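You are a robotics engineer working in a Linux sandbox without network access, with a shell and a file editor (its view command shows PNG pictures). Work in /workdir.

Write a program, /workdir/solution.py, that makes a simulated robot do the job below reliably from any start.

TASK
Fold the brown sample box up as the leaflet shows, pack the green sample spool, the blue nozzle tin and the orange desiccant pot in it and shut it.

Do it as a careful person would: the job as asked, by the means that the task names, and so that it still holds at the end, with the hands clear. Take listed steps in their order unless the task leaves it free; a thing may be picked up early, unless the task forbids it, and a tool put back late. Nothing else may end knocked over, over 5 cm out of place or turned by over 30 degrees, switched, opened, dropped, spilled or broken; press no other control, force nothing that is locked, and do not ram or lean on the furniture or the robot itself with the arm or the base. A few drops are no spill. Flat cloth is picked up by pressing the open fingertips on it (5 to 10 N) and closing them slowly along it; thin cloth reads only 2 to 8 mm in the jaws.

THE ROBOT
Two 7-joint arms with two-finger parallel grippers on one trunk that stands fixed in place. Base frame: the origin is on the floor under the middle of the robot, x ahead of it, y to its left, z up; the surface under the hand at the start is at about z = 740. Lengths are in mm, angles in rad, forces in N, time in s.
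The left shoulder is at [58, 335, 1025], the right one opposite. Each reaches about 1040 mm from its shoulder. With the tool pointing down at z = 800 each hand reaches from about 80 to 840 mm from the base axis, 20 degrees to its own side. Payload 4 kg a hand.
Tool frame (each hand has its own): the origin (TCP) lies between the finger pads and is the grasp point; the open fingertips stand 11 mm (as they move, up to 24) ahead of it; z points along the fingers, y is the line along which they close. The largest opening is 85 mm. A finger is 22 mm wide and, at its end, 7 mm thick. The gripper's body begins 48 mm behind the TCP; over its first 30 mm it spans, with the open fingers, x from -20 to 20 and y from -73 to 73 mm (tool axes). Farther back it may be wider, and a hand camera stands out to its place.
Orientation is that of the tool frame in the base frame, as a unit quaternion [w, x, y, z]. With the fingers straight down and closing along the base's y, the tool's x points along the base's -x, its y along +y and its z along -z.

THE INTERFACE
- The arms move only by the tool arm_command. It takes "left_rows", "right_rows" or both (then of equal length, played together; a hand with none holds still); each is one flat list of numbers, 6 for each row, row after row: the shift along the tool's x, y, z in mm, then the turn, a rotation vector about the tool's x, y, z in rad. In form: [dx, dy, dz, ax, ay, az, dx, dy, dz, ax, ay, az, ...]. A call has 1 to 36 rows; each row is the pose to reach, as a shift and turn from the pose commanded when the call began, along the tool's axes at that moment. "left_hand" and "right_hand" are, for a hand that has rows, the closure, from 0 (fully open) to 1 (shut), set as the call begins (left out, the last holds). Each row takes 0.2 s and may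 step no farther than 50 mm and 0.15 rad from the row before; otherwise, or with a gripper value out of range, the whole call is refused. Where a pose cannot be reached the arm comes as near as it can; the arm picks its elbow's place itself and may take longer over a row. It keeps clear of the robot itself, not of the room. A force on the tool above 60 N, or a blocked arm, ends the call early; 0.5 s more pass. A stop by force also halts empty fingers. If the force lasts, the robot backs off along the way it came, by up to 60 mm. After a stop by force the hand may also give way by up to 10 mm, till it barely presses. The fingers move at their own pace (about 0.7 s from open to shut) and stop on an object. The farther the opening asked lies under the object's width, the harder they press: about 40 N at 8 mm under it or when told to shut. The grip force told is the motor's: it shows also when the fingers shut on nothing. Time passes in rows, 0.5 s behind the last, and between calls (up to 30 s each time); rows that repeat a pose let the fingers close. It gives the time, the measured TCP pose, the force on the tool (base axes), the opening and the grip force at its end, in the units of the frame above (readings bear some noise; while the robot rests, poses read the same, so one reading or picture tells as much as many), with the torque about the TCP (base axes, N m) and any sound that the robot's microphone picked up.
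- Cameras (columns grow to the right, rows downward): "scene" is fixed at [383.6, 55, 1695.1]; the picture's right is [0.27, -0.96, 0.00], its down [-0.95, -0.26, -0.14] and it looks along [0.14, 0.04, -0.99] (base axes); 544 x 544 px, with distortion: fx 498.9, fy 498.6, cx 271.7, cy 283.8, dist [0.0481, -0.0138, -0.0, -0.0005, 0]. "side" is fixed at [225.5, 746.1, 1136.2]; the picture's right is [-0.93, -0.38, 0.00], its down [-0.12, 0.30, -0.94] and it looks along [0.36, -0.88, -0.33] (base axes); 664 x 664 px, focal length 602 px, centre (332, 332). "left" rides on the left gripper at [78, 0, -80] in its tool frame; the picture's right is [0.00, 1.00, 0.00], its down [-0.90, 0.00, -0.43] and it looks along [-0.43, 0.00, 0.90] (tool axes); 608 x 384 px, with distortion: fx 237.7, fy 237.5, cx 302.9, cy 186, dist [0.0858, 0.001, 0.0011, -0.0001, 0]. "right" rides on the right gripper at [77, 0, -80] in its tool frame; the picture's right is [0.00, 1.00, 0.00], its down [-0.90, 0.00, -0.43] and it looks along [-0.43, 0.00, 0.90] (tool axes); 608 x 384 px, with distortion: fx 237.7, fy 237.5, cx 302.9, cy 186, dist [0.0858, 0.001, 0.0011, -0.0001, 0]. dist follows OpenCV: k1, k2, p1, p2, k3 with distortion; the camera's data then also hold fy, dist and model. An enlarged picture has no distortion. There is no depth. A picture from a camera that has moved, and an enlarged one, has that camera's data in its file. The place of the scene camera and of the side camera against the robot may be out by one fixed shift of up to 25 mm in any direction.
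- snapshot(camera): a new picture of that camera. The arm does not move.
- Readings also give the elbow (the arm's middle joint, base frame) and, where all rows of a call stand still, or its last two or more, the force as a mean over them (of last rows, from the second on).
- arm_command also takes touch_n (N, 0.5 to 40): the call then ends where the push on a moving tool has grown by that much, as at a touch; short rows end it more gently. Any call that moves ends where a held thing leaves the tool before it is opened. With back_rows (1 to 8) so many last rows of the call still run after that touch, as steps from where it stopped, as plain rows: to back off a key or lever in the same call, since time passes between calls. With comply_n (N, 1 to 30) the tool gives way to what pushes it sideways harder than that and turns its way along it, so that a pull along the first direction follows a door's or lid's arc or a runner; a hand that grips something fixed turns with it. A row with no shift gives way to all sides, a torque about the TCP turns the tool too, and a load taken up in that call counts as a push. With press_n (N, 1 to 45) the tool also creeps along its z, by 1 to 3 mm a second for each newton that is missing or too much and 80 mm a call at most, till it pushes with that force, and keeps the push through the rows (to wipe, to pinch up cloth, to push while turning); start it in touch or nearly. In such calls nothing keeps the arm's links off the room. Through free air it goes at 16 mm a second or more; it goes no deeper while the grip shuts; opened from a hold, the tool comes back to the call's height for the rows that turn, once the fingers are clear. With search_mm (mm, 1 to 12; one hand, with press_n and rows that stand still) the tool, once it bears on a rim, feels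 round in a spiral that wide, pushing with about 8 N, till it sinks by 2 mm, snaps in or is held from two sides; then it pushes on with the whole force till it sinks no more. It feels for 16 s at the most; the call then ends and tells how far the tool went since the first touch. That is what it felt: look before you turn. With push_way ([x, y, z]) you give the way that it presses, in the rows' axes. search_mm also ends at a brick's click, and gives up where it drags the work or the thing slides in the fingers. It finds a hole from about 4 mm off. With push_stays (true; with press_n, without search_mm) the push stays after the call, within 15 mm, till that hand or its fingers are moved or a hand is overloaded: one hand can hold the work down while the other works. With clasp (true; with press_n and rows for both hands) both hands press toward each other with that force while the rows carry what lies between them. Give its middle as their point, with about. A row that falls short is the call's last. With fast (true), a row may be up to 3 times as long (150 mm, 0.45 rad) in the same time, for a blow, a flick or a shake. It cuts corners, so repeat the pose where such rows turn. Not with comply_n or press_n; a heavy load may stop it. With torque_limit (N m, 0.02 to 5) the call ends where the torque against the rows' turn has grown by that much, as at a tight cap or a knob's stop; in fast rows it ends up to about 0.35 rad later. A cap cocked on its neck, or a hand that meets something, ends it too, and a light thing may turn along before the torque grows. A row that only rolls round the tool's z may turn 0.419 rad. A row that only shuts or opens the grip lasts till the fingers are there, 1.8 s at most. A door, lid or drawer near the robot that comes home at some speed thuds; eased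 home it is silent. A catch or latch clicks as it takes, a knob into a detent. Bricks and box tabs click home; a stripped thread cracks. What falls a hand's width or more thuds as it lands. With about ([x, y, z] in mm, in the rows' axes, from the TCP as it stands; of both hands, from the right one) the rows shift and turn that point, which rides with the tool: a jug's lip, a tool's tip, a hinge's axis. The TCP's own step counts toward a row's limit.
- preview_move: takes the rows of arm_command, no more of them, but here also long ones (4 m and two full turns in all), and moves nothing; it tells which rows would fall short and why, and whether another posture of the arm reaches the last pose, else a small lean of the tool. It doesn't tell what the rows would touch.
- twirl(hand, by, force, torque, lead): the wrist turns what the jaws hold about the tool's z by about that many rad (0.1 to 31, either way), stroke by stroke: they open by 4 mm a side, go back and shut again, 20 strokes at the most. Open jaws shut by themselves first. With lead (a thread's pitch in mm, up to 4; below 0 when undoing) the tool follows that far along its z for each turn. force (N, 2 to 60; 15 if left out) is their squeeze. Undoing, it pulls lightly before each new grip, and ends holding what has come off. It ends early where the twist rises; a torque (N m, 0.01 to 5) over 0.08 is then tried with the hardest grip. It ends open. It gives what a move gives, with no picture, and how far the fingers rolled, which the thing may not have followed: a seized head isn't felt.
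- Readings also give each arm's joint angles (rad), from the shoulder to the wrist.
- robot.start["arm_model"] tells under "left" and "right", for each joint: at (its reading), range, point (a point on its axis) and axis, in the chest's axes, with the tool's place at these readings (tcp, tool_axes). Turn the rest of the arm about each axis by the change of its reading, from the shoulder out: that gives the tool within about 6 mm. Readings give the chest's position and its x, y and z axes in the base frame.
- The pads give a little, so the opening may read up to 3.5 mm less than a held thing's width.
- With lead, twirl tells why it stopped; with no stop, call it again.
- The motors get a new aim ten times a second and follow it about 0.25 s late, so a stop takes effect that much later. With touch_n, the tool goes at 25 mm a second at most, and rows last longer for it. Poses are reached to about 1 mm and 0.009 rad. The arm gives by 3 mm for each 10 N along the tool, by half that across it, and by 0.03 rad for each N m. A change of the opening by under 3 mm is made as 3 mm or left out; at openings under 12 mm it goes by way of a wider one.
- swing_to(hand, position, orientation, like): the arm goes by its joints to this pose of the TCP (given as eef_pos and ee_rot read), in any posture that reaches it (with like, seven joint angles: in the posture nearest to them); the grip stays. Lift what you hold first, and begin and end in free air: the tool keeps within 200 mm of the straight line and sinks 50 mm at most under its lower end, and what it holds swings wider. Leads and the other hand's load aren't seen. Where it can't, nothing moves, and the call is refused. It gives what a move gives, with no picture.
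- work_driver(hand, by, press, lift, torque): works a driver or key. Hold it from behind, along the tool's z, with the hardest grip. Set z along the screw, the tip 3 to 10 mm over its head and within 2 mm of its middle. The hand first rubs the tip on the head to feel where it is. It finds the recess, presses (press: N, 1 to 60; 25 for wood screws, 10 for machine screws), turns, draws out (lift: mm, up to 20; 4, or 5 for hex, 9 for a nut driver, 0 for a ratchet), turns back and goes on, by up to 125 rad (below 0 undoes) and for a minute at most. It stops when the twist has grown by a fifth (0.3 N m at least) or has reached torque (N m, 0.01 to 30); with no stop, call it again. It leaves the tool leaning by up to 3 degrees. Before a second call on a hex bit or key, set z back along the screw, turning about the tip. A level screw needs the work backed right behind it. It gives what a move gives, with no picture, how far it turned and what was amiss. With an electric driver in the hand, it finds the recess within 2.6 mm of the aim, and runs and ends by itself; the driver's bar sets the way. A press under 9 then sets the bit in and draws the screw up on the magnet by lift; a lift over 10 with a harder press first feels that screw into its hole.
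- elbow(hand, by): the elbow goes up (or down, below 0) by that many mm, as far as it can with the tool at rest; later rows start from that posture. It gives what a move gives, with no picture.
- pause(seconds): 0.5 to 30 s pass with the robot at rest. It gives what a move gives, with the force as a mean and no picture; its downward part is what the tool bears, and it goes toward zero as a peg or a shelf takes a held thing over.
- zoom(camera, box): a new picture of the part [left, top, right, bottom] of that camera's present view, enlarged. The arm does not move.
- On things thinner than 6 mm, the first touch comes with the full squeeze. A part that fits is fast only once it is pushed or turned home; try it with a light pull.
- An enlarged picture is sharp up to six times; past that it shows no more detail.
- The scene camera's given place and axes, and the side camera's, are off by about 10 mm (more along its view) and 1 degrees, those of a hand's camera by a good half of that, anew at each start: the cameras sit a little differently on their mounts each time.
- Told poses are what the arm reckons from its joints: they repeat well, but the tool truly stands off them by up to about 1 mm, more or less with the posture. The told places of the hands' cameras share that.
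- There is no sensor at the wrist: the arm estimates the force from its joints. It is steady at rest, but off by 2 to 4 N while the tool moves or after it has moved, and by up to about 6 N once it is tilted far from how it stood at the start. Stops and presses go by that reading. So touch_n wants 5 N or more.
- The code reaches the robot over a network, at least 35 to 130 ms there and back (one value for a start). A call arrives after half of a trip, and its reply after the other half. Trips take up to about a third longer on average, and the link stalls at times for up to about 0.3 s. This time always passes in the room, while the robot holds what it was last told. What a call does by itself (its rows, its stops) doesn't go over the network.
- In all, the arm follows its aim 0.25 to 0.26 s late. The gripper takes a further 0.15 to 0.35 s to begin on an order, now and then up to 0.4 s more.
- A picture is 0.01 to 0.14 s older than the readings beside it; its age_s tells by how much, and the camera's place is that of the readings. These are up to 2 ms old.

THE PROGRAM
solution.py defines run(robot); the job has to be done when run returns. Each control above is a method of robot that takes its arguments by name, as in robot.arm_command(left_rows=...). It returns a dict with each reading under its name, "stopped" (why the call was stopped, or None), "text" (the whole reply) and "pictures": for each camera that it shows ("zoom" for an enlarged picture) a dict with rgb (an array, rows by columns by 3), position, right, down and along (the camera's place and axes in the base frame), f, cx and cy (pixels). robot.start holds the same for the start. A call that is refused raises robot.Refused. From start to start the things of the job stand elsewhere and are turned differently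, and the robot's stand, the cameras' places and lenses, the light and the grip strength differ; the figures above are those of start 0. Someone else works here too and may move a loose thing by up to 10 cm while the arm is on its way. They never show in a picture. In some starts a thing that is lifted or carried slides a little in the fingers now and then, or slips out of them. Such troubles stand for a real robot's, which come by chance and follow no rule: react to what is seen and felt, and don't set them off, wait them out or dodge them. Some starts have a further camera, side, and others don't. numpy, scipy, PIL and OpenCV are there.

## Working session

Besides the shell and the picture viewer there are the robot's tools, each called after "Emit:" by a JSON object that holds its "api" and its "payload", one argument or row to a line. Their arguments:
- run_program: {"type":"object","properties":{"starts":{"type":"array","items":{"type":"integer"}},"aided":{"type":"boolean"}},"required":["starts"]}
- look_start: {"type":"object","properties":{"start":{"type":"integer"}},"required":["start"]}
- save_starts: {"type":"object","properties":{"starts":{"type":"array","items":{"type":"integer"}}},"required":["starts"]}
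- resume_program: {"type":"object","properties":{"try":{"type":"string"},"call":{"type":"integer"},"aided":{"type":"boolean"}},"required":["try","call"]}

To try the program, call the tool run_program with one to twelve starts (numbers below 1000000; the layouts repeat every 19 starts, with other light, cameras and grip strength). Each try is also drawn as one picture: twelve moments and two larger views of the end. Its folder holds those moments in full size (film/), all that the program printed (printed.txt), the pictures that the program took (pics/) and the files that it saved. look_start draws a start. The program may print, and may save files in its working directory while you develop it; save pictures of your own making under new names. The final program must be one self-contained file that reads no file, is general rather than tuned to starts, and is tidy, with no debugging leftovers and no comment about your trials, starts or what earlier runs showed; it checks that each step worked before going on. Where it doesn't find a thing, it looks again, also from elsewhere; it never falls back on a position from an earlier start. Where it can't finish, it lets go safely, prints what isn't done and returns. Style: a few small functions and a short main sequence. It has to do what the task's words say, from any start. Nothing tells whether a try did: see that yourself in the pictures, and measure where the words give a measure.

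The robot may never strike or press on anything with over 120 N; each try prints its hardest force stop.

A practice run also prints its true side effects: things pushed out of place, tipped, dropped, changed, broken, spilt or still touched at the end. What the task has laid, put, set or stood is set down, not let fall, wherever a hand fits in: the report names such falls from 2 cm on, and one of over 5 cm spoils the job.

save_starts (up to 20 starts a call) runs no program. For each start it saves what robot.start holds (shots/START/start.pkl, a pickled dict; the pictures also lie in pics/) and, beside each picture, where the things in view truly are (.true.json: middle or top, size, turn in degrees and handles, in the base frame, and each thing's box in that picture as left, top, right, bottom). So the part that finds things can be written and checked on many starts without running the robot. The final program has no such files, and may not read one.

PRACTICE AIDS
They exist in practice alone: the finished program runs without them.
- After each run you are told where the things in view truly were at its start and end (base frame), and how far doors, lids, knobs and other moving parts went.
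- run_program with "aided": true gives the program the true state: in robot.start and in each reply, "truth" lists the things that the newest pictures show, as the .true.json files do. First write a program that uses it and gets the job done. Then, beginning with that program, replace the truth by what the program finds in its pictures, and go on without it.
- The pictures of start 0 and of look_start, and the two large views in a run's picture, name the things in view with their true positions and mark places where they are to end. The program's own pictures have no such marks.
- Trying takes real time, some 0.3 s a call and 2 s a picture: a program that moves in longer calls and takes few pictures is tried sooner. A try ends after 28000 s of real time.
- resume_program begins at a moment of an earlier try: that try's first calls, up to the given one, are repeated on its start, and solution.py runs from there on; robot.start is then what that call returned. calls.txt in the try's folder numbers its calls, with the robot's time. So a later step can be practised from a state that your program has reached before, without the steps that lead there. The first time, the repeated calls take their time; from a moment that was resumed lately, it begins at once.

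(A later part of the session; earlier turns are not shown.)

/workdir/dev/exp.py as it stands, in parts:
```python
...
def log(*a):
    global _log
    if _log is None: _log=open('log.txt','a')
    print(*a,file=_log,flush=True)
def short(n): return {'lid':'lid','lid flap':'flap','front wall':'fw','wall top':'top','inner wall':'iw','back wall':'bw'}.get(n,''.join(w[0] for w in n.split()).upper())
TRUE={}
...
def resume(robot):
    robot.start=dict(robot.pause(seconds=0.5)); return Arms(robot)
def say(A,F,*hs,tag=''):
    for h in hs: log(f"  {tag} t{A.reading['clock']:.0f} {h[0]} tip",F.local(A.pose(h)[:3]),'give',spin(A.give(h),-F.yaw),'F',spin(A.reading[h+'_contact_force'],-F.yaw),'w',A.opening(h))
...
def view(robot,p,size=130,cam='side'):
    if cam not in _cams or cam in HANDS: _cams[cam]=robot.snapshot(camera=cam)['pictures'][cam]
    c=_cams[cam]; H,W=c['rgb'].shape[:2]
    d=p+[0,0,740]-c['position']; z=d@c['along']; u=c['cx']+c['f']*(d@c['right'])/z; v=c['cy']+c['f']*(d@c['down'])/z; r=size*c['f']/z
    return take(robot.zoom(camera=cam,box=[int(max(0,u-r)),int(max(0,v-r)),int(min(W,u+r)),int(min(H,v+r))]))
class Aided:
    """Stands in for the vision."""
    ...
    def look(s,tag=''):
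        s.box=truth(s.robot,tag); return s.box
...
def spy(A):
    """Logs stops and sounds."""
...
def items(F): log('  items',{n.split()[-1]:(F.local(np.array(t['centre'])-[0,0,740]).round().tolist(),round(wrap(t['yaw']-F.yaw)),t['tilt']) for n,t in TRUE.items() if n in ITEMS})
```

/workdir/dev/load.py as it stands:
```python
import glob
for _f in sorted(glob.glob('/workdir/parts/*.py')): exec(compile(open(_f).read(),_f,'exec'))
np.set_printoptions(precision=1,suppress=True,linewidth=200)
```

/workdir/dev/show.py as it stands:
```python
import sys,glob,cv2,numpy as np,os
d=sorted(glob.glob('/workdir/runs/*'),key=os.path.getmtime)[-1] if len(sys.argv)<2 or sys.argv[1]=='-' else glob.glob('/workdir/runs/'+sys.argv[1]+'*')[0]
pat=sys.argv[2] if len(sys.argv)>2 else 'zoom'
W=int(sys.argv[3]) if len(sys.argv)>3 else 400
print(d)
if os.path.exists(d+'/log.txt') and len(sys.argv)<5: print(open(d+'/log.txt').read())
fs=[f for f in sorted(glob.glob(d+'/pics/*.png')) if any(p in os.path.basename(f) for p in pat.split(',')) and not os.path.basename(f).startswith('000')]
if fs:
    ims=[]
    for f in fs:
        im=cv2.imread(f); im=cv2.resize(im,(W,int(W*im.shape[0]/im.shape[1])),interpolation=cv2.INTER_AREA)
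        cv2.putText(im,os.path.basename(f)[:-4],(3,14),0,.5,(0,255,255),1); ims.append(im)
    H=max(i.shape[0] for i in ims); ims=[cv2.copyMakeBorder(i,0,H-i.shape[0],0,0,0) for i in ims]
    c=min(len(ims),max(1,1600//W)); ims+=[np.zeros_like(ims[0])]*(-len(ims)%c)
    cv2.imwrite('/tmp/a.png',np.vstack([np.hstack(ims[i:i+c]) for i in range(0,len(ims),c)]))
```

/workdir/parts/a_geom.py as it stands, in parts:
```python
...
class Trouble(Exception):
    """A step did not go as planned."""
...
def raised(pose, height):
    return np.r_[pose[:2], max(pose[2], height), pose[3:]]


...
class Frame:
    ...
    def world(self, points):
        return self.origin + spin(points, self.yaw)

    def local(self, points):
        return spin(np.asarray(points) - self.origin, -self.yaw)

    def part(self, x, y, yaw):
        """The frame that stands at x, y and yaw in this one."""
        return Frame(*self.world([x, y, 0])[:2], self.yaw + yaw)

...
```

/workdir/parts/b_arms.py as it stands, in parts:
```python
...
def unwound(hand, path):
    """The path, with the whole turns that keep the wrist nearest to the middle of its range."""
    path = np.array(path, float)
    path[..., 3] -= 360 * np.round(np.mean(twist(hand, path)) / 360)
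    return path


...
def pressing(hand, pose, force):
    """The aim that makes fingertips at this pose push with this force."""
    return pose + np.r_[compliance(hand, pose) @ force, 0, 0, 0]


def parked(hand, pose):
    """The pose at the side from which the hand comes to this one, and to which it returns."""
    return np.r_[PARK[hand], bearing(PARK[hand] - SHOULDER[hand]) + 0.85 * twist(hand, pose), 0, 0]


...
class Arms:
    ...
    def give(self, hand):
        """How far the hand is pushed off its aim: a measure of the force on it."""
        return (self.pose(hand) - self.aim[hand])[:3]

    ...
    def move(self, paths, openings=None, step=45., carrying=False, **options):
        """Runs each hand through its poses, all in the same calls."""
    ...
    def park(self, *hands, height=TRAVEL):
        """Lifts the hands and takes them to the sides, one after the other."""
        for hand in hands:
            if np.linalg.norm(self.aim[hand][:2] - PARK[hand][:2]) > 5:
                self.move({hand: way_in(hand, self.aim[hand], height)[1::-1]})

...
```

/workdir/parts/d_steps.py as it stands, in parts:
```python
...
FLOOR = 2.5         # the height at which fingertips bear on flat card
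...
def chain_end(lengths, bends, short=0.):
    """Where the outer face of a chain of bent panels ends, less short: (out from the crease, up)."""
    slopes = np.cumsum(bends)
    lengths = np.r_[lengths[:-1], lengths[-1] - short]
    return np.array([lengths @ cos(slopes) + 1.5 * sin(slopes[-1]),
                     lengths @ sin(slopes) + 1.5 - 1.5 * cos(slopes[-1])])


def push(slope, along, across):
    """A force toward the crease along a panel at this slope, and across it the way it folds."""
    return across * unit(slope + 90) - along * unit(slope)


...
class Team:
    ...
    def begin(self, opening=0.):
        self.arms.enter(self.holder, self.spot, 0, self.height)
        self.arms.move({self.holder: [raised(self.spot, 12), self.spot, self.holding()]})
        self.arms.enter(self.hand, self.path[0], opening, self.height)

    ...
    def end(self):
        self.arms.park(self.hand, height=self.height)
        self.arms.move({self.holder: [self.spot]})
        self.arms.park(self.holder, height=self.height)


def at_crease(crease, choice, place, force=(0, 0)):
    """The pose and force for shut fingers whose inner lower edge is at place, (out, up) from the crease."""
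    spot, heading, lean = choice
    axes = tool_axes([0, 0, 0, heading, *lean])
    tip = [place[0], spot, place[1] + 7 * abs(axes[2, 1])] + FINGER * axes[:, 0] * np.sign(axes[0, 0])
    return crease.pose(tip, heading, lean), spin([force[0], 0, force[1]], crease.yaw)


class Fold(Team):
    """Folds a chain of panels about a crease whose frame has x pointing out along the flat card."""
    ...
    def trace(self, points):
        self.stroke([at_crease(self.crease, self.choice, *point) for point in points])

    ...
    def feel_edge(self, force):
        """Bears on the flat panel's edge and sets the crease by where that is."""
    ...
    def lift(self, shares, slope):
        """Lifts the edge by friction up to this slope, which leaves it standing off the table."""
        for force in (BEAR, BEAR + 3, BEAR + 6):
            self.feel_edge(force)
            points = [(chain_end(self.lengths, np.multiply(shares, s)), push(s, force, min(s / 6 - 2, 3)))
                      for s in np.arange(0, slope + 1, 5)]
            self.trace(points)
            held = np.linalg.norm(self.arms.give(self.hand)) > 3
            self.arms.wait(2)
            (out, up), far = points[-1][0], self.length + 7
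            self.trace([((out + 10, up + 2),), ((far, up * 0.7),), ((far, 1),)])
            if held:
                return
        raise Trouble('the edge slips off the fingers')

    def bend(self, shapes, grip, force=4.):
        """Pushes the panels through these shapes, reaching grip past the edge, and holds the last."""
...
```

View /tmp/a.png

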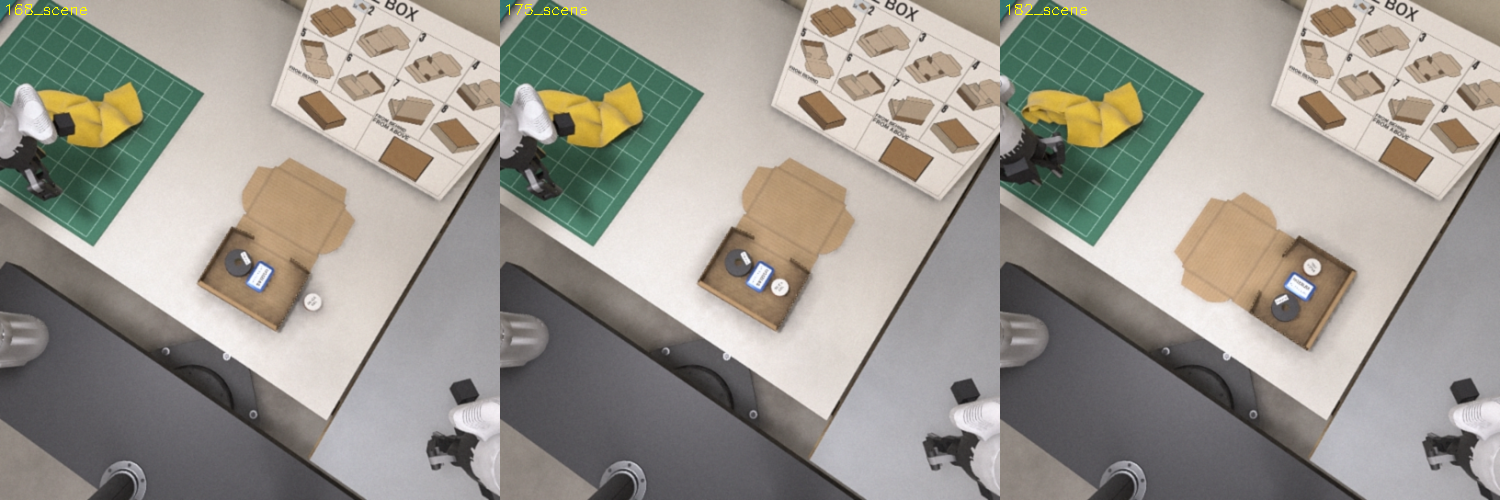

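```bash
cd /workdir
cat >> parts/d_steps.py <<'EOF'


# ---------------------------------------------------------------- the lid

def fold_rim(arms, scene, crease, length, spots, holds, end=172):
    fold = Fold(arms, scene, crease, [length], spots, holds, [end])
    fold.begin()
    fold.lift([1], 60)
    fold.bend(np.linspace(20, end, 13)[:, None], 7, 8)
    fold.end()


def fold_wing(arms, scene, side):
    crease = scene.box.part(86.8 * side, 187, 90 - 90 * side)
    fold_rim(arms, scene, crease, 31, (0, -12, 12), [(-48 * side, y, FLOOR) for y in (160, 187, 210)])


def fold_flap(arms, scene):
    fold_rim(arms, scene, scene.box.part(0, 238, 90), 32.4, (0, -40, 40), [(x, 145, FLOOR) for x in (-50, 0, 50)])
EOF
cat > solution.py <<'EOF'
import sys; sys.path.insert(0,'/workdir/dev')
from exp import *
def run(robot):
    A=spy(resume(robot)); S=Aided(robot); F=S.box
    w=A.wait
    def wait(s):
        w(s); say(A,F,*HANDS); log('  ',{short(n):v['now'] for n,v in view(robot,F.world([0,200,10]),150).items() if 'lid' in n})
    A.wait=wait
    def lk(t): S.look(t); log('  ',{short(n):v['now'] for n,v in view(robot,F.world([0,200,10]),150).items() if 'lid' in n})
    fold_wing(A,S,1); lk('w')
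    fold_wing(A,S,-1); lk('w')
    fold_flap(A,S); lk('f')
EOF
```

```text
(no output)
```

Emit:
{"api": "resume_program", "payload": {
  "try": "047_start10",
  "call": 145,
  "aided": true
}}

```text
start 10: the program crashed; ended at 429 s after 35 calls; force stops 1, the hardest at 68 N; side effects: kit box lid is still touched; kit box left dust is still touched; picture: runs/048_start10/film.png
truly, at the start (base frame, mm): brown sample box middle [417.0, 4.0, 741.0], turned -88.0 degrees; green sample spool middle [490.0, 235.0, 752.0], turned 70.0 degrees; brown sample box inside top [419.0, 4.0, 743.0], turned -88.0 degrees; blue nozzle tin middle [339.0, -200.0, 750.0], turned 106.0 degrees; orange desiccant pot middle [449.0, -205.0, 754.0], turned -25.0 degrees; brown sample box left back ear middle [502.0, 119.0, 741.0], turned to 0.0 degrees (shut 90.0, open 0.0); brown sample box left lid wing middle [590.0, 112.0, 741.0], turned to 0.0 degrees (shut 90.0, open 0.0); brown sample box left side middle [413.0, 116.0, 741.0], turned to 0.0 degrees (shut 90.0, open 0.0); brown sample box right back ear middle [510.0, -105.0, 741.0], turned to 0.0 degrees (shut 90.0, open 0.0); brown sample box back wall middle [507.0, 7.0, 741.0], turned to -0.0 degrees (shut 90.0, open 0.0); brown sample box lid middle [591.0, 10.0, 741.0], turned to -0.0 degrees (shut 90.0, open 0.0); brown sample box right side middle [421.0, -108.0, 741.0], turned to 0.0 degrees (shut 90.0, open 0.0); brown sample box right lid wing middle [597.0, -92.0, 741.0], turned to 0.0 degrees (shut 90.0, open 0.0); brown sample box lid flap middle [671.0, 13.0, 741.0], turned to 0.0 degrees (shut 90.0, open 0.0); brown sample box right front ear middle [329.0, -111.0, 741.0],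 turned to -0.0 degrees (shut 90.0, open 0.0); brown sample box left front ear middle [322.0, 113.0, 741.0], turned to -0.0 degrees (shut 90.0, open 0.0)
truly, at the end (base frame, mm): brown sample box middle [447.0, -90.0, 742.0], turned 0.0 degrees; green sample spool middle [401.0, -79.0, 755.0], turned 150.0 degrees; brown sample box inside top [447.0, -88.0, 743.0], turned 0.0 degrees; blue nozzle tin middle [456.0, -81.0, 753.0], turned -90.0 degrees; orange desiccant pot middle [314.0, -369.0, 754.0], turned -168.0 degrees; brown sample box left lid wing middle [360.0, 87.0, 757.0], turned to 90.4 degrees (shut 90.0, open 0.0); brown sample box right lid wing middle [531.0, 87.0, 756.0], turned to 101.3 degrees (shut 90.0, open 0.0); brown sample box lid middle [447.0, 84.0, 741.0], turned to 0.1 degrees (shut 90.0, open 0.0); brown sample box lid flap middle [447.0, 164.0, 741.0], turned to 0.4 degrees (shut 90.0, open 0.0); brown sample box back wall middle [447.0, 0.0, 741.0], turned to -0.1 degrees (shut 90.0, open 0.0); brown sample box left back ear middle [378.0, -21.0, 762.0], turned to 81.0 degrees (shut 90.0, open 0.0); brown sample box right back ear middle [514.0, -21.0, 761.0], turned to 82.6 degrees (shut 90.0, open 0.0); brown sample box left side middle [355.0, -90.0, 762.0], turned to 89.3 degrees (shut 90.0, open 0.0); brown sample box right side middle [537.0, -90.0, 762.0], turned to 91.8 degrees (shut 90.0, open 0.0); brown sample box right front ear middle [512.0, -156.0, 761.0], turned to 89.5 degrees (shut 90.0, open 0.0); brown sample box inner wall middle [447.0, -152.0, 762.0], turned to 89.1 degrees (shut 90.0, open 0.0)
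truly, parts that move: brown sample box left back ear turns from 90 (shut) to 0 (open) degrees: 0 at the start, 0 to 81.1 on the way, 81 at the end; brown sample box left lid wing turns from 90 (shut) to 0 (open) degrees: 0 at the start, 0 to 90.4 on the way, 90.4 at the end; brown sample box left side turns from 90 (shut) to 0 (open) degrees: 0 at the start, 0 to 89.4 on the way, 89.3 at the end; brown sample box right back ear turns from 90 (shut) to 0 (open) degrees: 0 at the start, 0 to 82.7 on the way, 82.6 at the end; brown sample box back wall turns from 90 (shut) to 0 (open) degrees: -0 at the start, -0.1 to 0.2 on the way, -0.1 at the end; brown sample box lid turns from 90 (shut) to 0 (open) degrees: -0 at the start, -0.1 to 0.1 on the way, 0.1 at the end; brown sample box right side turns from 90 (shut) to 0 (open) degrees: 0 at the start, 0 to 91.9 on the way, 91.8 at the end; brown sample box right lid wing turns from 90 (shut) to 0 (open) degrees: 0 at the start, 0 to 172 on the way, 101.3 at the end
Traceback (most recent call last):
  File "solution.py", line 11, in run
    fold_wing(A,S,-1); lk('w')
    ~~~~~~~~~^^^^^^^^
  File "/workdir/parts/d_steps.py", line 310, in fold_wing
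    fold_rim(arms, scene, crease, 31, (0, -12, 12), [(-48 * side, y, FLOOR) for y in (160, 187, 210)])
    ~~~~~~~~^^^^^^^^^^^^^^^^^^^^^^^^^^^^^^^^^^^^^^^^^^^^^^^^^^^^^^^^^^^^^^^^^^^^^^^^^^^^^^^^^^^^^^^^^^
  File "/workdir/parts/d_steps.py", line 303, in fold_rim
    fold.lift([1], 60)
    ~~~~~~~~~^^^^^^^^^
  File "/workdir/parts/d_steps.py", line 113, in lift
    self.feel_edge(force)
    ~~~~~~~~~~~~~~^^^^^^^
  File "/workdir/parts/d_steps.py", line 108, in feel_edge
    raise Trouble('no edge where the panel should end')
load.Trouble: no edge where the panel should end
```

```bash
cd /workdir && python dev/show.py - zoom 400; tail -2 $(ls -dt runs/* | head -1)/calls.txt
```

```text
/workdir/runs/048_start10
 BOX [447.0, -90.0, 741.0] 0.0 0 fw=89 iw=89 LFE=90 top=90
   t382 l tip [116.9 187.9  27.9] give [11.3 -0.1 10.3] F [12.1 -1.9 10.4] w 0.0
   t382 r tip [-45.1 186.    3.9] give [-1.6  6.3 19.3] F [-9.8 -1.4 35.7] w 0.0
   {'RLW': 57.4, 'lid': 0.1, 'LLW': 0.4, 'flap': 0.3}
   t393 l tip [ 75.1 187.    5.8] give [ 1.1 -0.9  4.6] F [ 1.9 -0.3  7.5] w 0.0
   t393 r tip [-45.  186.    3.9] give [ 6.4  6.  20.5] F [-0.9  0.3 36.5] w 0.0
   {'RLW': 172.0, 'lid': 0.1, 'LLW': 0.4, 'flap': 0.3}
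w BOX [447.0, -90.0, 741.0] 0.0 0 fw=89 iw=89 LS=89 RS=92 top=90
   {'flap': 0.3, 'LLW': 0.4, 'lid': 0.0}
   t423 l tip [ 48.6 187.7   3.6] give [16.1 -2.2 20.9] F [11.6 -2.4 32.1] w 0.0
   t423 r tip [-110.   183.7   20.3] give [-1.  -1.  -1.6] F [-2.6  1.   4.1] w 0.0
   {'LLW': 69.7, 'RLW': 101.3, 'lid': 0.1, 'flap': 0.4}

179 428.3 s arm_command
180 429.3 s arm_command
```

View /tmp/a.png

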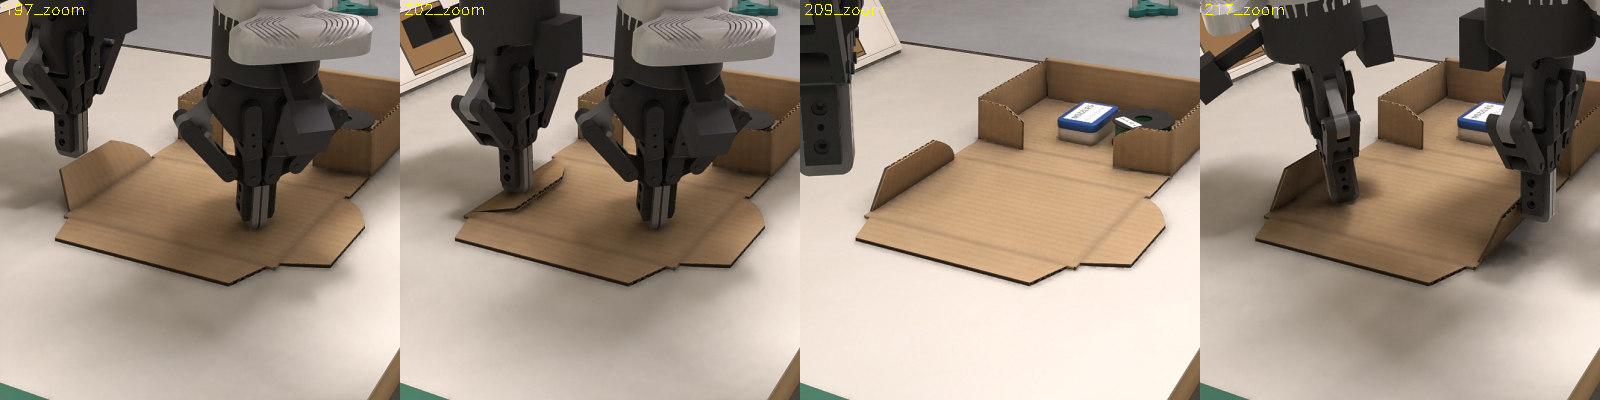

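```bash
cd /workdir
python - <<'EOF'
p='parts/d_steps.py'; s=open(p).read()
old=s[s.index("            self.trace(points)\n            held"):s.index("        raise Trouble('the edge slips off")]
new='''            self.trace(points[:7])
            held = np.linalg.norm(self.arms.give(self.hand)) > 4
            if held:
                self.trace(points[7:])
                self.arms.wait(2)
            (out, up), far = points[-1 if held else 6][0], self.length + 7
            self.trace([((out + 10, up + 2),), ((far, up * 0.7),), ((far, 1),)])
            if held:
                return
'''
s=s.replace(old,new)
s=s.replace("holds, end=172)","holds, end=168)")
s=s.replace("(-50, 0, 50)])","(-50, 0, 50)], 178)")
open(p,'w').write(s)
EOF
```

```text
(no output)
```

Emit:
{"api": "resume_program", "payload": {
  "try": "047_start10",
  "call": 145,
  "aided": true
}}

```text
start 10: the program ran to its end; ended at 495 s after 66 calls; force stops 0; side effects: none; picture: runs/049_start10/film.png
truly, at the start (base frame, mm): brown sample box middle [417.0, 4.0, 741.0], turned -88.0 degrees; green sample spool middle [490.0, 235.0, 752.0], turned 70.0 degrees; brown sample box inside top [419.0, 4.0, 743.0], turned -88.0 degrees; blue nozzle tin middle [339.0, -200.0, 750.0], turned 106.0 degrees; orange desiccant pot middle [449.0, -205.0, 754.0], turned -25.0 degrees; brown sample box left back ear middle [502.0, 119.0, 741.0], turned to 0.0 degrees (shut 90.0, open 0.0); brown sample box left lid wing middle [590.0, 112.0, 741.0], turned to 0.0 degrees (shut 90.0, open 0.0); brown sample box left side middle [413.0, 116.0, 741.0], turned to 0.0 degrees (shut 90.0, open 0.0); brown sample box right back ear middle [510.0, -105.0, 741.0], turned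 to 0.0 degrees (shut 90.0, open 0.0); brown sample box back wall middle [507.0, 7.0, 741.0], turned to -0.0 degrees (shut 90.0, open 0.0); brown sample box lid middle [591.0, 10.0, 741.0], turned to -0.0 degrees (shut 90.0, open 0.0); brown sample box right side middle [421.0, -108.0, 741.0], turned to 0.0 degrees (shut 90.0, open 0.0); brown sample box right lid wing middle [597.0, -92.0, 741.0], turned to 0.0 degrees (shut 90.0, open 0.0); brown sample box lid flap middle [671.0, 13.0, 741.0], turned to 0.0 degrees (shut 90.0, open 0.0); brown sample box right front ear middle [329.0, -111.0, 741.0], turned to -0.0 degrees (shut 90.0, open 0.0); brown sample box left front ear middle [322.0, 113.0, 741.0], turned to -0.0 degrees (shut 90.0, open 0.0)
truly, at the end (base frame, mm): brown sample box middle [462.0, -95.0, 742.0], turned 6.0 degrees; green sample spool middle [414.0, -88.0, 755.0], turned 156.0 degrees; brown sample box inside top [462.0, -94.0, 743.0], turned 6.0 degrees; blue nozzle tin middle [469.0, -85.0, 753.0], turned -85.0 degrees; orange desiccant pot middle [314.0, -369.0, 754.0], turned -168.0 degrees; yellow cloth middle [512.0, 529.0, 758.0], its own corners [[441.0, 600.0, 743.0], [511.0, 522.0, 743.0], [637.0, 484.0, 743.0], [444.0, 516.0, 743.0]], 25% lying open; brown sample box wall top middle [469.0, -161.0, 783.0], turned to 89.8 degrees (shut 90.0, open 0.0); brown sample box front wall middle [469.0, -164.0, 762.0], turned to 89.3 degrees (shut 90.0, open 0.0); brown sample box inner wall middle [468.0, -157.0, 762.0], turned to 89.2 degrees (shut 90.0, open 0.0); planet carrier middle [569.0, -546.0, 758.0], turned -81.0 degrees; brown sample box lid flap middle [437.0, 138.0, 757.0], turned to 101.4 degrees (shut 90.0, open 0.0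); brown sample box left side middle [371.0, -105.0, 762.0], turned to 89.3 degrees (shut 90.0, open 0.0); brown sample box right front ear middle [534.0, -154.0, 761.0], turned to 89.5 degrees (shut 90.0, open 0.0); ring gear middle [529.0, -672.0, 754.0], turned -108.0 degrees; brown sample box left lid wing middle [360.0, 72.0, 756.0], turned to 101.3 degrees (shut 90.0, open 0.0); brown sample box lid middle [444.0, 78.0, 742.0], turned to 0.0 degrees (shut 90.0, open 0.0)
truly, parts that move: brown sample box left back ear turns from 90 (shut) to 0 (open) degrees: 0 at the start, 0 to 81.1 on the way, 80.9 at the end; brown sample box left lid wing turns from 90 (shut) to 0 (open) degrees: 0 at the start, 0 to 172 on the way, 101.3 at the end; brown sample box left side turns from 90 (shut) to 0 (open) degrees: 0 at the start, 0 to 89.4 on the way, 89.3 at the end; brown sample box right back ear turns from 90 (shut) to 0 (open) degrees: 0 at the start, 0 to 82.6 on the way, 82.5 at the end; brown sample box back wall turns from 90 (shut) to 0 (open) degrees: -0 at the start, -0.3 to -0 on the way, -0 at the end; brown sample box lid turns from 90 (shut) to 0 (open) degrees: -0 at the start, -0 to 0.3 on the way, 0 at the end; brown sample box right side turns from 90 (shut) to 0 (open) degrees: 0 at the start, 0 to 91.9 on the way, 91.7 at the end; brown sample box right lid wing turns from 90 (shut) to 0 (open) degrees: 0 at the start, 0 to 170.6 on the way, 100.1 at the end
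```

```bash
cd /workdir && python dev/show.py - zoom 400; tail -2 $(ls -dt runs/* | head -1)/calls.txt
```

```text
/workdir/runs/049_start10
 BOX [447.0, -90.0, 741.0] 0.0 0 fw=89 iw=89 RFE=90 top=90
   t383 l tip [117.  187.9  27.9] give [11.2 -0.1 10.3] F [12.5  0.   9.3] w 0.0
   t383 r tip [-44.5 185.1   3.7] give [-1.   5.4 19.1] F [-11.2  -2.5  38. ] w 0.0
   {'RLW': 57.4, 'lid': 0.1, 'LLW': 0.4, 'flap': 0.3}
   t393 l tip [ 74.8 187.    6.3] give [ 0.7 -0.8  3.5] F [ 2.3 -0.9  4.4] w 0.0
   t393 r tip [-44.8 185.4   3.9] give [ 6.2  5.4 20.5] F [-1.1  1.4 37.2] w 0.0
   {'RLW': 170.6, 'lid': 0.1, 'LLW': 0.4, 'flap': 0.3}
w BOX [447.0, -90.0, 742.0] 0.0 0 fw=89 iw=89 LS=89 RFE=90 top=90
   {'flap': 0.3, 'LLW': 0.4, 'lid': 0.0}
   t424 l tip [ 48.8 187.    3.5] give [16.2 -2.9 20.9] F [11.4 -0.9 32.4] w 0.0
   t424 r tip [-109.6  184.7   21. ] give [-0.5  0.1 -0.9] F [-5.8  0.8  4.7] w 0.0
   {'LLW': 70.4, 'RLW': 100.2, 'lid': 0.1, 'flap': 0.4}
   t435 l tip [ 48.6 187.2   3.6] give [ 9.1 -2.7 19.1] F [ 2.5 -0.9 32.4] w 0.0
   t435 r tip [-74.4 186.6   6. ] give [1.4 1.2 2.7] F [-1.4  3.   5.9] w 0.0
   {'LLW': 172.0, 'RLW': 100.2, 'lid': 0.1, 'flap': 0.4}
w BOX [447.0, -90.0, 742.0] 0.0 0 fw=89 iw=89 LLW=101 LS=89 RFE=90 top=90
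   {'flap': 0.4, 'LLW': 101.3, 'lid': 0.0}
   t475 l tip [-45.  263.5  25.8] give [-3.5  6.5  2.6] F [-4.9 12.2 10.3] w 0.0
   t475 r tip [ 54.3 147.8   3.8] give [12.  -2.8 19.9] F [ 3.7 -7.6 32.7] w 0.0
   {'RLW': 100.2, 'flap': 51.3, 'lid': 0.3, 'LLW': 101.3}
   t485 l tip [-38.  218.6   5.7] give [ 3.3 -2.8  5.6] F [ 2.5 -1.1  8.7] w 0.0
   t485 r tip [ 54.  147.4   3.9] give [11.1  7.3 21.9] F [ 4.8  4.5 32.2] w 0.0
   {'flap': 172.0, 'RLW': 100.2, 'lid': 0.2, 'LLW': 101.3}
f BOX [462.0, -95.0, 742.0] 6.0 0 fw=89 iw=89 LLW=101 LS=89 flap=101 RFE=90 top=90
   {'flap': 101.4, 'LLW': 101.3, 'lid': 0.0}

210 495.0 s snapshot
211 495.1 s zoom
```

View /tmp/a.png

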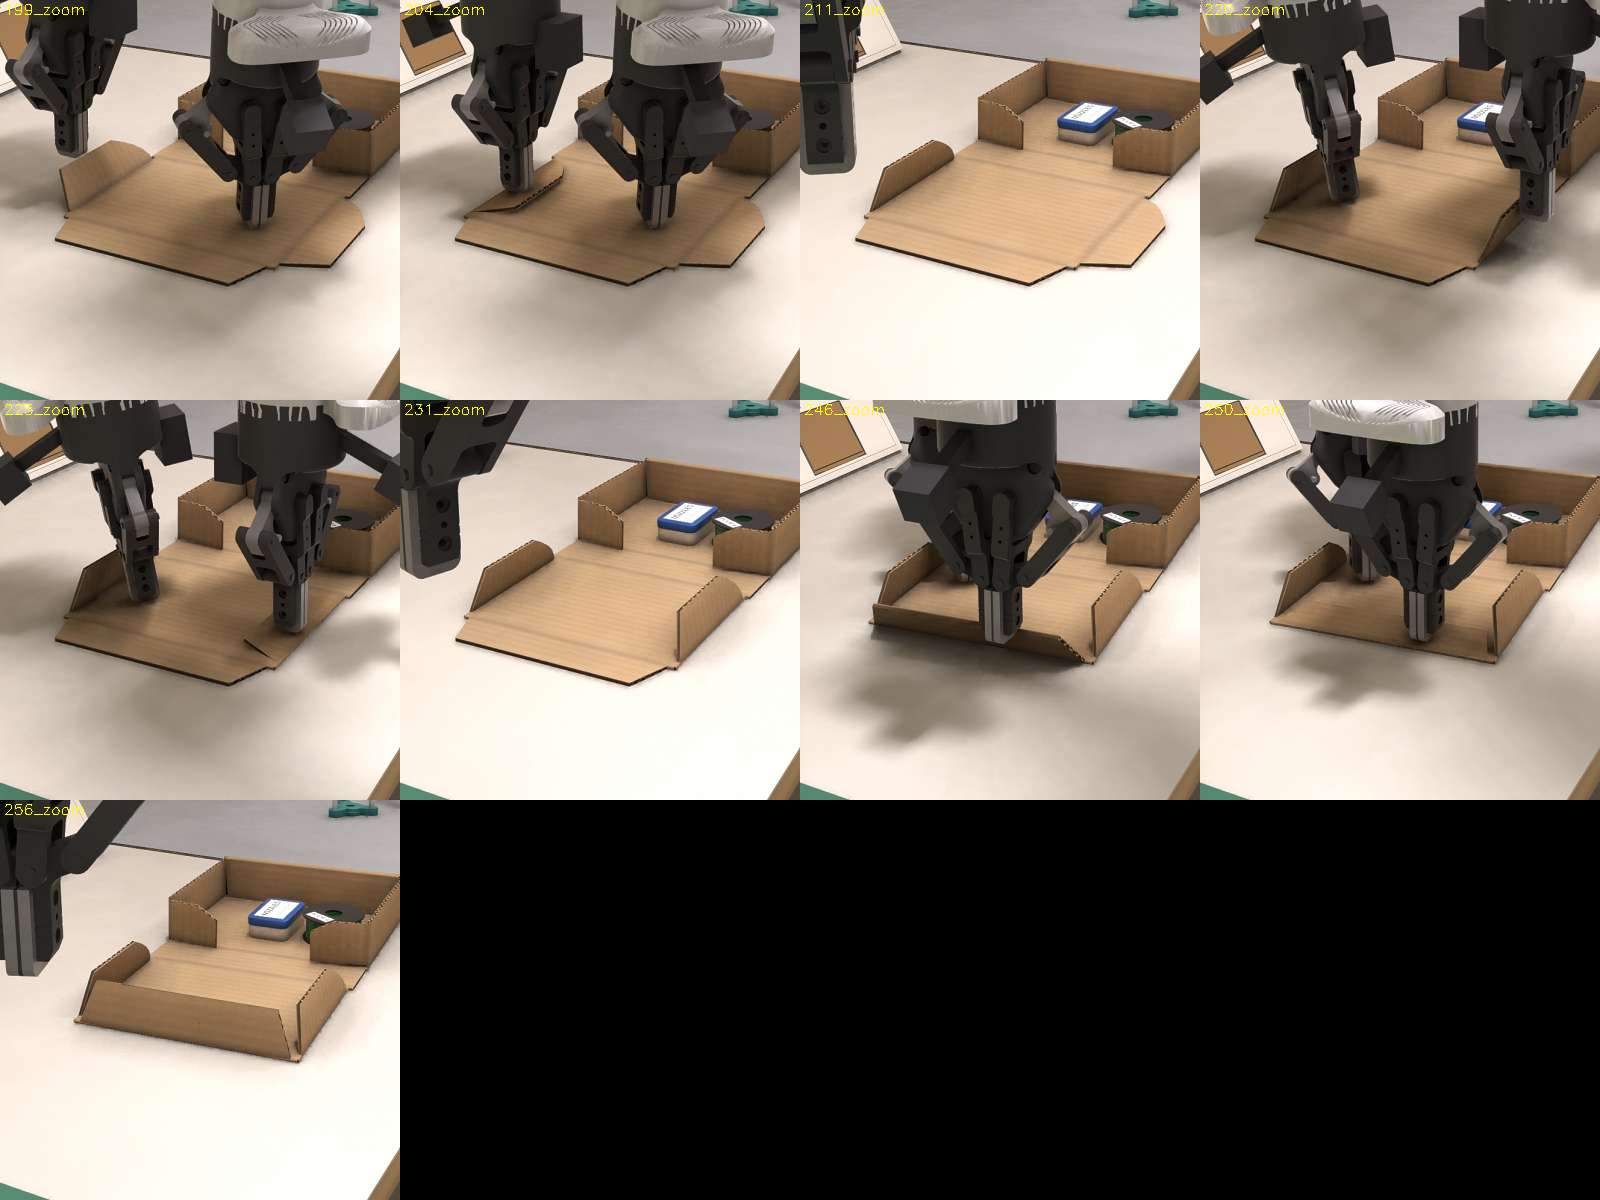

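```bash
cd /workdir
cat > solution.py <<'EOF'
import sys; sys.path.insert(0,'/workdir/dev')
from exp import *
def run(robot):
    A=spy(resume(robot)); S=Aided(robot); F=S.box
    def lk(t):
        say(A,F,*HANDS,tag=t); view(robot,F.world([0,70,60]),190); b=TRUE['brown sample box']
        log('    ',b['centre'],b['yaw'],b['tilt'],{short(n):TRUE[n]['now'] for n in ('back wall','lid','lid flap','left lid wing','right lid wing','left back ear','right back ear')})
    L=[41.2,129.3]
    fold=Fold(A,S,F.part(0,69,90),L,(0,-25,25),[(x,-40,FLOOR) for x in (-25,0,25)],(80,30))
    log(fold.hand,fold.choice,F.local(fold.spot[:3]),fold.spot[3:])
    fold.begin(); fold.feel_edge(8); lk('edge'); log(F.local(fold.crease.origin))
    def pt(b,l,grip,force):
        s=b+l
        p=chain_end(L,(b,l),grip*(s>=90))-[0,grip*(s<90)]
        return p,push(s,force,1 if s else -2)
    for stage in [[(0,0,0,8),(1,3,0,8),(2,7,0,8),(4,12,0,8)],[(8,20,0,7),(13,27,0,6),(20,33,0,5)],[(30,35,4,3),(42,35,15,1),(55,33,25,0)],[(68,30,25,0),(80,30,25,0),(88,32,25,0)]]:
        fold.trace([pt(*s) for s in stage]); lk(str(stage[-1]))
    A.move({fold.holder:[fold.spot]}); A.move({fold.holder:[raised(fold.spot,60)]}); A.park(fold.holder,height=60); lk('free')
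    def go(stage):
        A.move({fold.hand:[pressing(fold.hand,unwound(fold.hand,[p])[0],f) for p,f in [at_crease(fold.crease,fold.choice,*pt(*s)) for s in stage]]},step=15); lk(str(stage[-1]))
    for stage in [[(88,42,25,0),(88,52,25,0)],[(88,62,25,0),(88,72,25,0)],[(88,80,25,0)],[(89,86,25,0)],[(90,91,25,0)],[(90,95,25,0)]]: go(stage)
    A.wait(5); lk('held')
    A.park(fold.hand); lk('off'); A.wait(5); lk('off')
EOF
```

```text
(no output)
```

Emit:
{"api": "resume_program", "payload": {
  "try": "049_start10",
  "call": 211,
  "aided": true
}}

```text
start 10: the program crashed; ended at 507 s after 9 calls; force stops 0; side effects: kit box is still touched; kit box flap is still touched; picture: runs/050_start10/film.png
truly, at the start (base frame, mm): brown sample box middle [417.0, 4.0, 741.0], turned -88.0 degrees; green sample spool middle [490.0, 235.0, 752.0], turned 70.0 degrees; brown sample box inside top [419.0, 4.0, 743.0], turned -88.0 degrees; blue nozzle tin middle [339.0, -200.0, 750.0], turned 106.0 degrees; orange desiccant pot middle [449.0, -205.0, 754.0], turned -25.0 degrees; brown sample box left back ear middle [502.0, 119.0, 741.0], turned to 0.0 degrees (shut 90.0, open 0.0); brown sample box left lid wing middle [590.0, 112.0, 741.0], turned to 0.0 degrees (shut 90.0, open 0.0); brown sample box left side middle [413.0, 116.0, 741.0], turned to 0.0 degrees (shut 90.0, open 0.0); brown sample box right back ear middle [510.0, -105.0, 741.0], turned to 0.0 degrees (shut 90.0, open 0.0); brown sample box back wall middle [507.0, 7.0, 741.0], turned to -0.0 degrees (shut 90.0, open 0.0); brown sample box lid middle [591.0, 10.0, 741.0], turned to -0.0 degrees (shut 90.0, open 0.0); brown sample box right side middle [421.0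, -108.0, 741.0], turned to 0.0 degrees (shut 90.0, open 0.0); brown sample box right lid wing middle [597.0, -92.0, 741.0], turned to 0.0 degrees (shut 90.0, open 0.0); brown sample box lid flap middle [671.0, 13.0, 741.0], turned to 0.0 degrees (shut 90.0, open 0.0); brown sample box right front ear middle [329.0, -111.0, 741.0], turned to -0.0 degrees (shut 90.0, open 0.0); brown sample box left front ear middle [322.0, 113.0, 741.0], turned to -0.0 degrees (shut 90.0, open 0.0)
truly, at the end (base frame, mm): brown sample box middle [462.0, -95.0, 741.0], turned 6.0 degrees; green sample spool middle [414.0, -88.0, 755.0], turned 156.0 degrees; brown sample box inside top [462.0, -94.0, 743.0], turned 6.0 degrees; blue nozzle tin middle [469.0, -85.0, 753.0], turned -85.0 degrees; orange desiccant pot middle [314.0, -369.0, 754.0], turned -168.0 degrees; brown sample box lid flap middle [437.0, 138.0, 757.0], turned to 101.6 degrees (shut 90.0, open 0.0); brown sample box inner wall middle [468.0, -157.0, 762.0], turned to 89.2 degrees (shut 90.0, open 0.0); brown sample box front wall middle [469.0, -164.0, 762.0], turned to 89.3 degrees (shut 90.0, open 0.0); brown sample box wall top middle [469.0, -161.0, 783.0], turned to 89.8 degrees (shut 90.0, open 0.0); brown sample box left side middle [371.0, -105.0, 762.0], turned to 89.3 degrees (shut 90.0, open 0.0); brown sample box lid middle [444.0, 78.0, 741.0], turned to -0.0 degrees (shut 90.0, open 0.0); brown sample box right front ear middle [534.0, -154.0, 761.0], turned to 89.5 degrees (shut 90.0, open 0.0); brown sample box left lid wing middle [360.0, 72.0, 756.0], turned to 101.2 degrees (shut 90.0, open 0.0); brown sample box left back ear middle [386.0, -34.0, 762.0], turned to 80.9 degrees (shut 90.0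, open 0.0); brown sample box right side middle [552.0, -86.0, 762.0], turned to 91.7 degrees (shut 90.0, open 0.0); brown sample box right lid wing middle [527.0, 89.0, 757.0], turned to 100.1 degrees (shut 90.0, open 0.0)
truly, parts that move: brown sample box left back ear turns from 90 (shut) to 0 (open) degrees: 0 at the start, 0 to 81.1 on the way, 80.9 at the end; brown sample box left lid wing turns from 90 (shut) to 0 (open) degrees: 0 at the start, 0 to 172 on the way, 101.2 at the end; brown sample box left side turns from 90 (shut) to 0 (open) degrees: 0 at the start, 0 to 89.4 on the way, 89.3 at the end; brown sample box right back ear turns from 90 (shut) to 0 (open) degrees: 0 at the start, 0 to 82.6 on the way, 82.5 at the end; brown sample box back wall turns from 90 (shut) to 0 (open) degrees: -0 at the start, -0.3 to -0 on the way, 0 at the end; brown sample box lid turns from 90 (shut) to 0 (open) degrees: -0 at the start, -0 to 0.3 on the way, -0 at the end; brown sample box right side turns from 90 (shut) to 0 (open) degrees: 0 at the start, 0 to 91.9 on the way, 91.7 at the end; brown sample box right lid wing turns from 90 (shut) to 0 (open) degrees: 0 at the start, 0 to 170.6 on the way, 100.1 at the end
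Traceback (most recent call last):
  File "solution.py", line 11, in run
    fold.begin(); fold.feel_edge(8); lk('edge'); log(F.local(fold.crease.origin))
                                     ~~^^^^^^^^
  File "solution.py", line 7, in lk
    log('    ',b['centre'],b['yaw'],b['tilt'],{short(n):TRUE[n]['now'] for n in ('back wall','lid','lid flap','left lid wing','right lid wing','left back ear','right back ear')})
                                                        ~~~~^^^
KeyError: 'back wall'
```

```bash
cd /workdir && python dev/show.py - zoom 320; tail -2 $(ls -dt runs/* | head -1)/calls.txt
```

```text
/workdir/runs/050_start10
 BOX [462.0, -95.0, 742.0] 6.0 0 fw=89 iw=89 LLW=101 LS=89 flap=101 RFE=90 top=90
left (25, 0, (0, 0)) [-25.  -40.    4.4] [-84.    1.   -9.9]
  edge t506 l tip [-25.5 250.   -0.2] give [-0.4  4.6  1.3] F [2.1 7.9 4.7] w 0.0
  edge t506 r tip [-24.2 -40.6   3.8] give [ 6.5 -4.6 14.7] F [ 2.7 -9.6 33.8] w 0.0

219 506.4 s snapshot
220 506.6 s zoom
```

View /tmp/a.png

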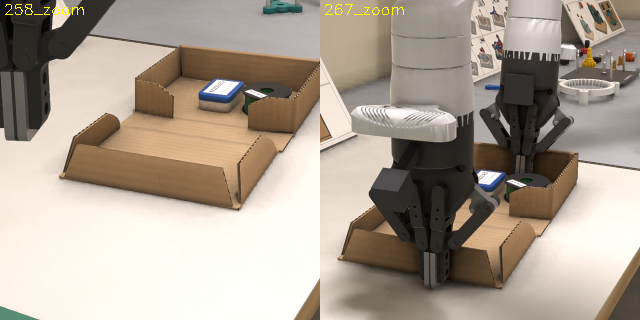

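```bash
cd /workdir && python - <<'EOF'
s=open('solution.py').read()
s=s.replace("view(robot,F.world([0,70,60]),190); b=","new=view(robot,F.world([0,70,60]),190); b=")
s=s.replace("{short(n):TRUE[n]['now'] for n in ('back wall','lid','lid flap','left lid wing','right lid wing','left back ear','right back ear')}","{short(n):new[n]['now'] for n in ('back wall','lid','lid flap','left lid wing','right lid wing','left back ear','right back ear') if n in new}")
open('solution.py','w').write(s)
EOF
```

```text
(no output)
```

Emit:
{"api": "resume_program", "payload": {
  "try": "049_start10",
  "call": 211,
  "aided": true
}}

```text
start 10: the program ran to its end; ended at 540 s after 39 calls; force stops 0; side effects: none; picture: runs/051_start10/film.png
truly, at the start (base frame, mm): brown sample box middle [417.0, 4.0, 741.0], turned -88.0 degrees; green sample spool middle [490.0, 235.0, 752.0], turned 70.0 degrees; brown sample box inside top [419.0, 4.0, 743.0], turned -88.0 degrees; blue nozzle tin middle [339.0, -200.0, 750.0], turned 106.0 degrees; orange desiccant pot middle [449.0, -205.0, 754.0], turned -25.0 degrees; brown sample box left back ear middle [502.0, 119.0, 741.0], turned to 0.0 degrees (shut 90.0, open 0.0); brown sample box left lid wing middle [590.0, 112.0, 741.0], turned to 0.0 degrees (shut 90.0, open 0.0); brown sample box left side middle [413.0, 116.0, 741.0], turned to 0.0 degrees (shut 90.0, open 0.0); brown sample box right back ear middle [510.0, -105.0, 741.0], turned to 0.0 degrees (shut 90.0, open 0.0); brown sample box back wall middle [507.0, 7.0, 741.0], turned to -0.0 degrees (shut 90.0, open 0.0); brown sample box lid middle [591.0, 10.0, 741.0], turned to -0.0 degrees (shut 90.0, open 0.0); brown sample box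 right side middle [421.0, -108.0, 741.0], turned to 0.0 degrees (shut 90.0, open 0.0); brown sample box right lid wing middle [597.0, -92.0, 741.0], turned to 0.0 degrees (shut 90.0, open 0.0); brown sample box lid flap middle [671.0, 13.0, 741.0], turned to 0.0 degrees (shut 90.0, open 0.0); brown sample box right front ear middle [329.0, -111.0, 741.0], turned to -0.0 degrees (shut 90.0, open 0.0); brown sample box left front ear middle [322.0, 113.0, 741.0], turned to -0.0 degrees (shut 90.0, open 0.0)
truly, at the end (base frame, mm): brown sample box middle [462.0, -95.0, 741.0], turned 6.0 degrees; green sample spool middle [414.0, -88.0, 755.0], turned 156.0 degrees; brown sample box inside top [462.0, -94.0, 743.0], turned 6.0 degrees; blue nozzle tin middle [469.0, -85.0, 753.0], turned -85.0 degrees; orange desiccant pot middle [314.0, -369.0, 754.0], turned -168.0 degrees; yellow cloth middle [512.0, 529.0, 758.0], its own corners [[441.0, 600.0, 743.0], [511.0, 522.0, 743.0], [637.0, 484.0, 743.0], [444.0, 516.0, 743.0]], 25% lying open; brown sample box wall top middle [469.0, -161.0, 783.0], turned to 89.8 degrees (shut 90.0, open 0.0); brown sample box front wall middle [469.0, -164.0, 762.0], turned to 89.3 degrees (shut 90.0, open 0.0); brown sample box inner wall middle [468.0, -157.0, 762.0], turned to 89.2 degrees (shut 90.0, open 0.0); brown sample box lid flap middle [437.0, 135.0, 773.0], turned to 101.3 degrees (shut 90.0, open 0.0); planet carrier middle [569.0, -546.0, 758.0], turned -81.0 degrees; brown sample box left side middle [370.0, -105.0, 762.0], turned to 89.3 degrees (shut 90.0, open 0.0); brown sample box right front ear middle [534.0, -154.0, 762.0], turned to 89.5 degrees (shut 90.0, open 0.0); ring gear middle [529.0, -672.0, 754.0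], turned -108.0 degrees; brown sample box left lid wing middle [360.0, 70.0, 765.0], turned to 101.2 degrees (shut 90.0, open 0.0); brown sample box lid middle [444.0, 78.0, 750.0], turned to 7.1 degrees (shut 90.0, open 0.0)
truly, parts that move: brown sample box left back ear turns from 90 (shut) to 0 (open) degrees: 0 at the start, 0 to 80.9 on the way, 80.9 at the end; brown sample box left lid wing turns from 90 (shut) to 0 (open) degrees: 0 at the start, 0 to 101.3 on the way, 101.2 at the end; brown sample box left side turns from 90 (shut) to 0 (open) degrees: 0 at the start, 0 to 89.3 on the way, 89.3 at the end; brown sample box right back ear turns from 90 (shut) to 0 (open) degrees: 0 at the start, 0 to 82.9 on the way, 82.9 at the end; brown sample box back wall turns from 90 (shut) to 0 (open) degrees: -0 at the start, -0 to 7 on the way, 0.2 at the end; brown sample box lid turns from 90 (shut) to 0 (open) degrees: -0 at the start, -0 to 8.5 on the way, 7.1 at the end; brown sample box right side turns from 90 (shut) to 0 (open) degrees: 0 at the start, 0 to 91.7 on the way, 90.9 at the end; brown sample box right lid wing turns from 90 (shut) to 0 (open) degrees: 0 at the start, 0 to 100.1 on the way, 100.1 at the end
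```

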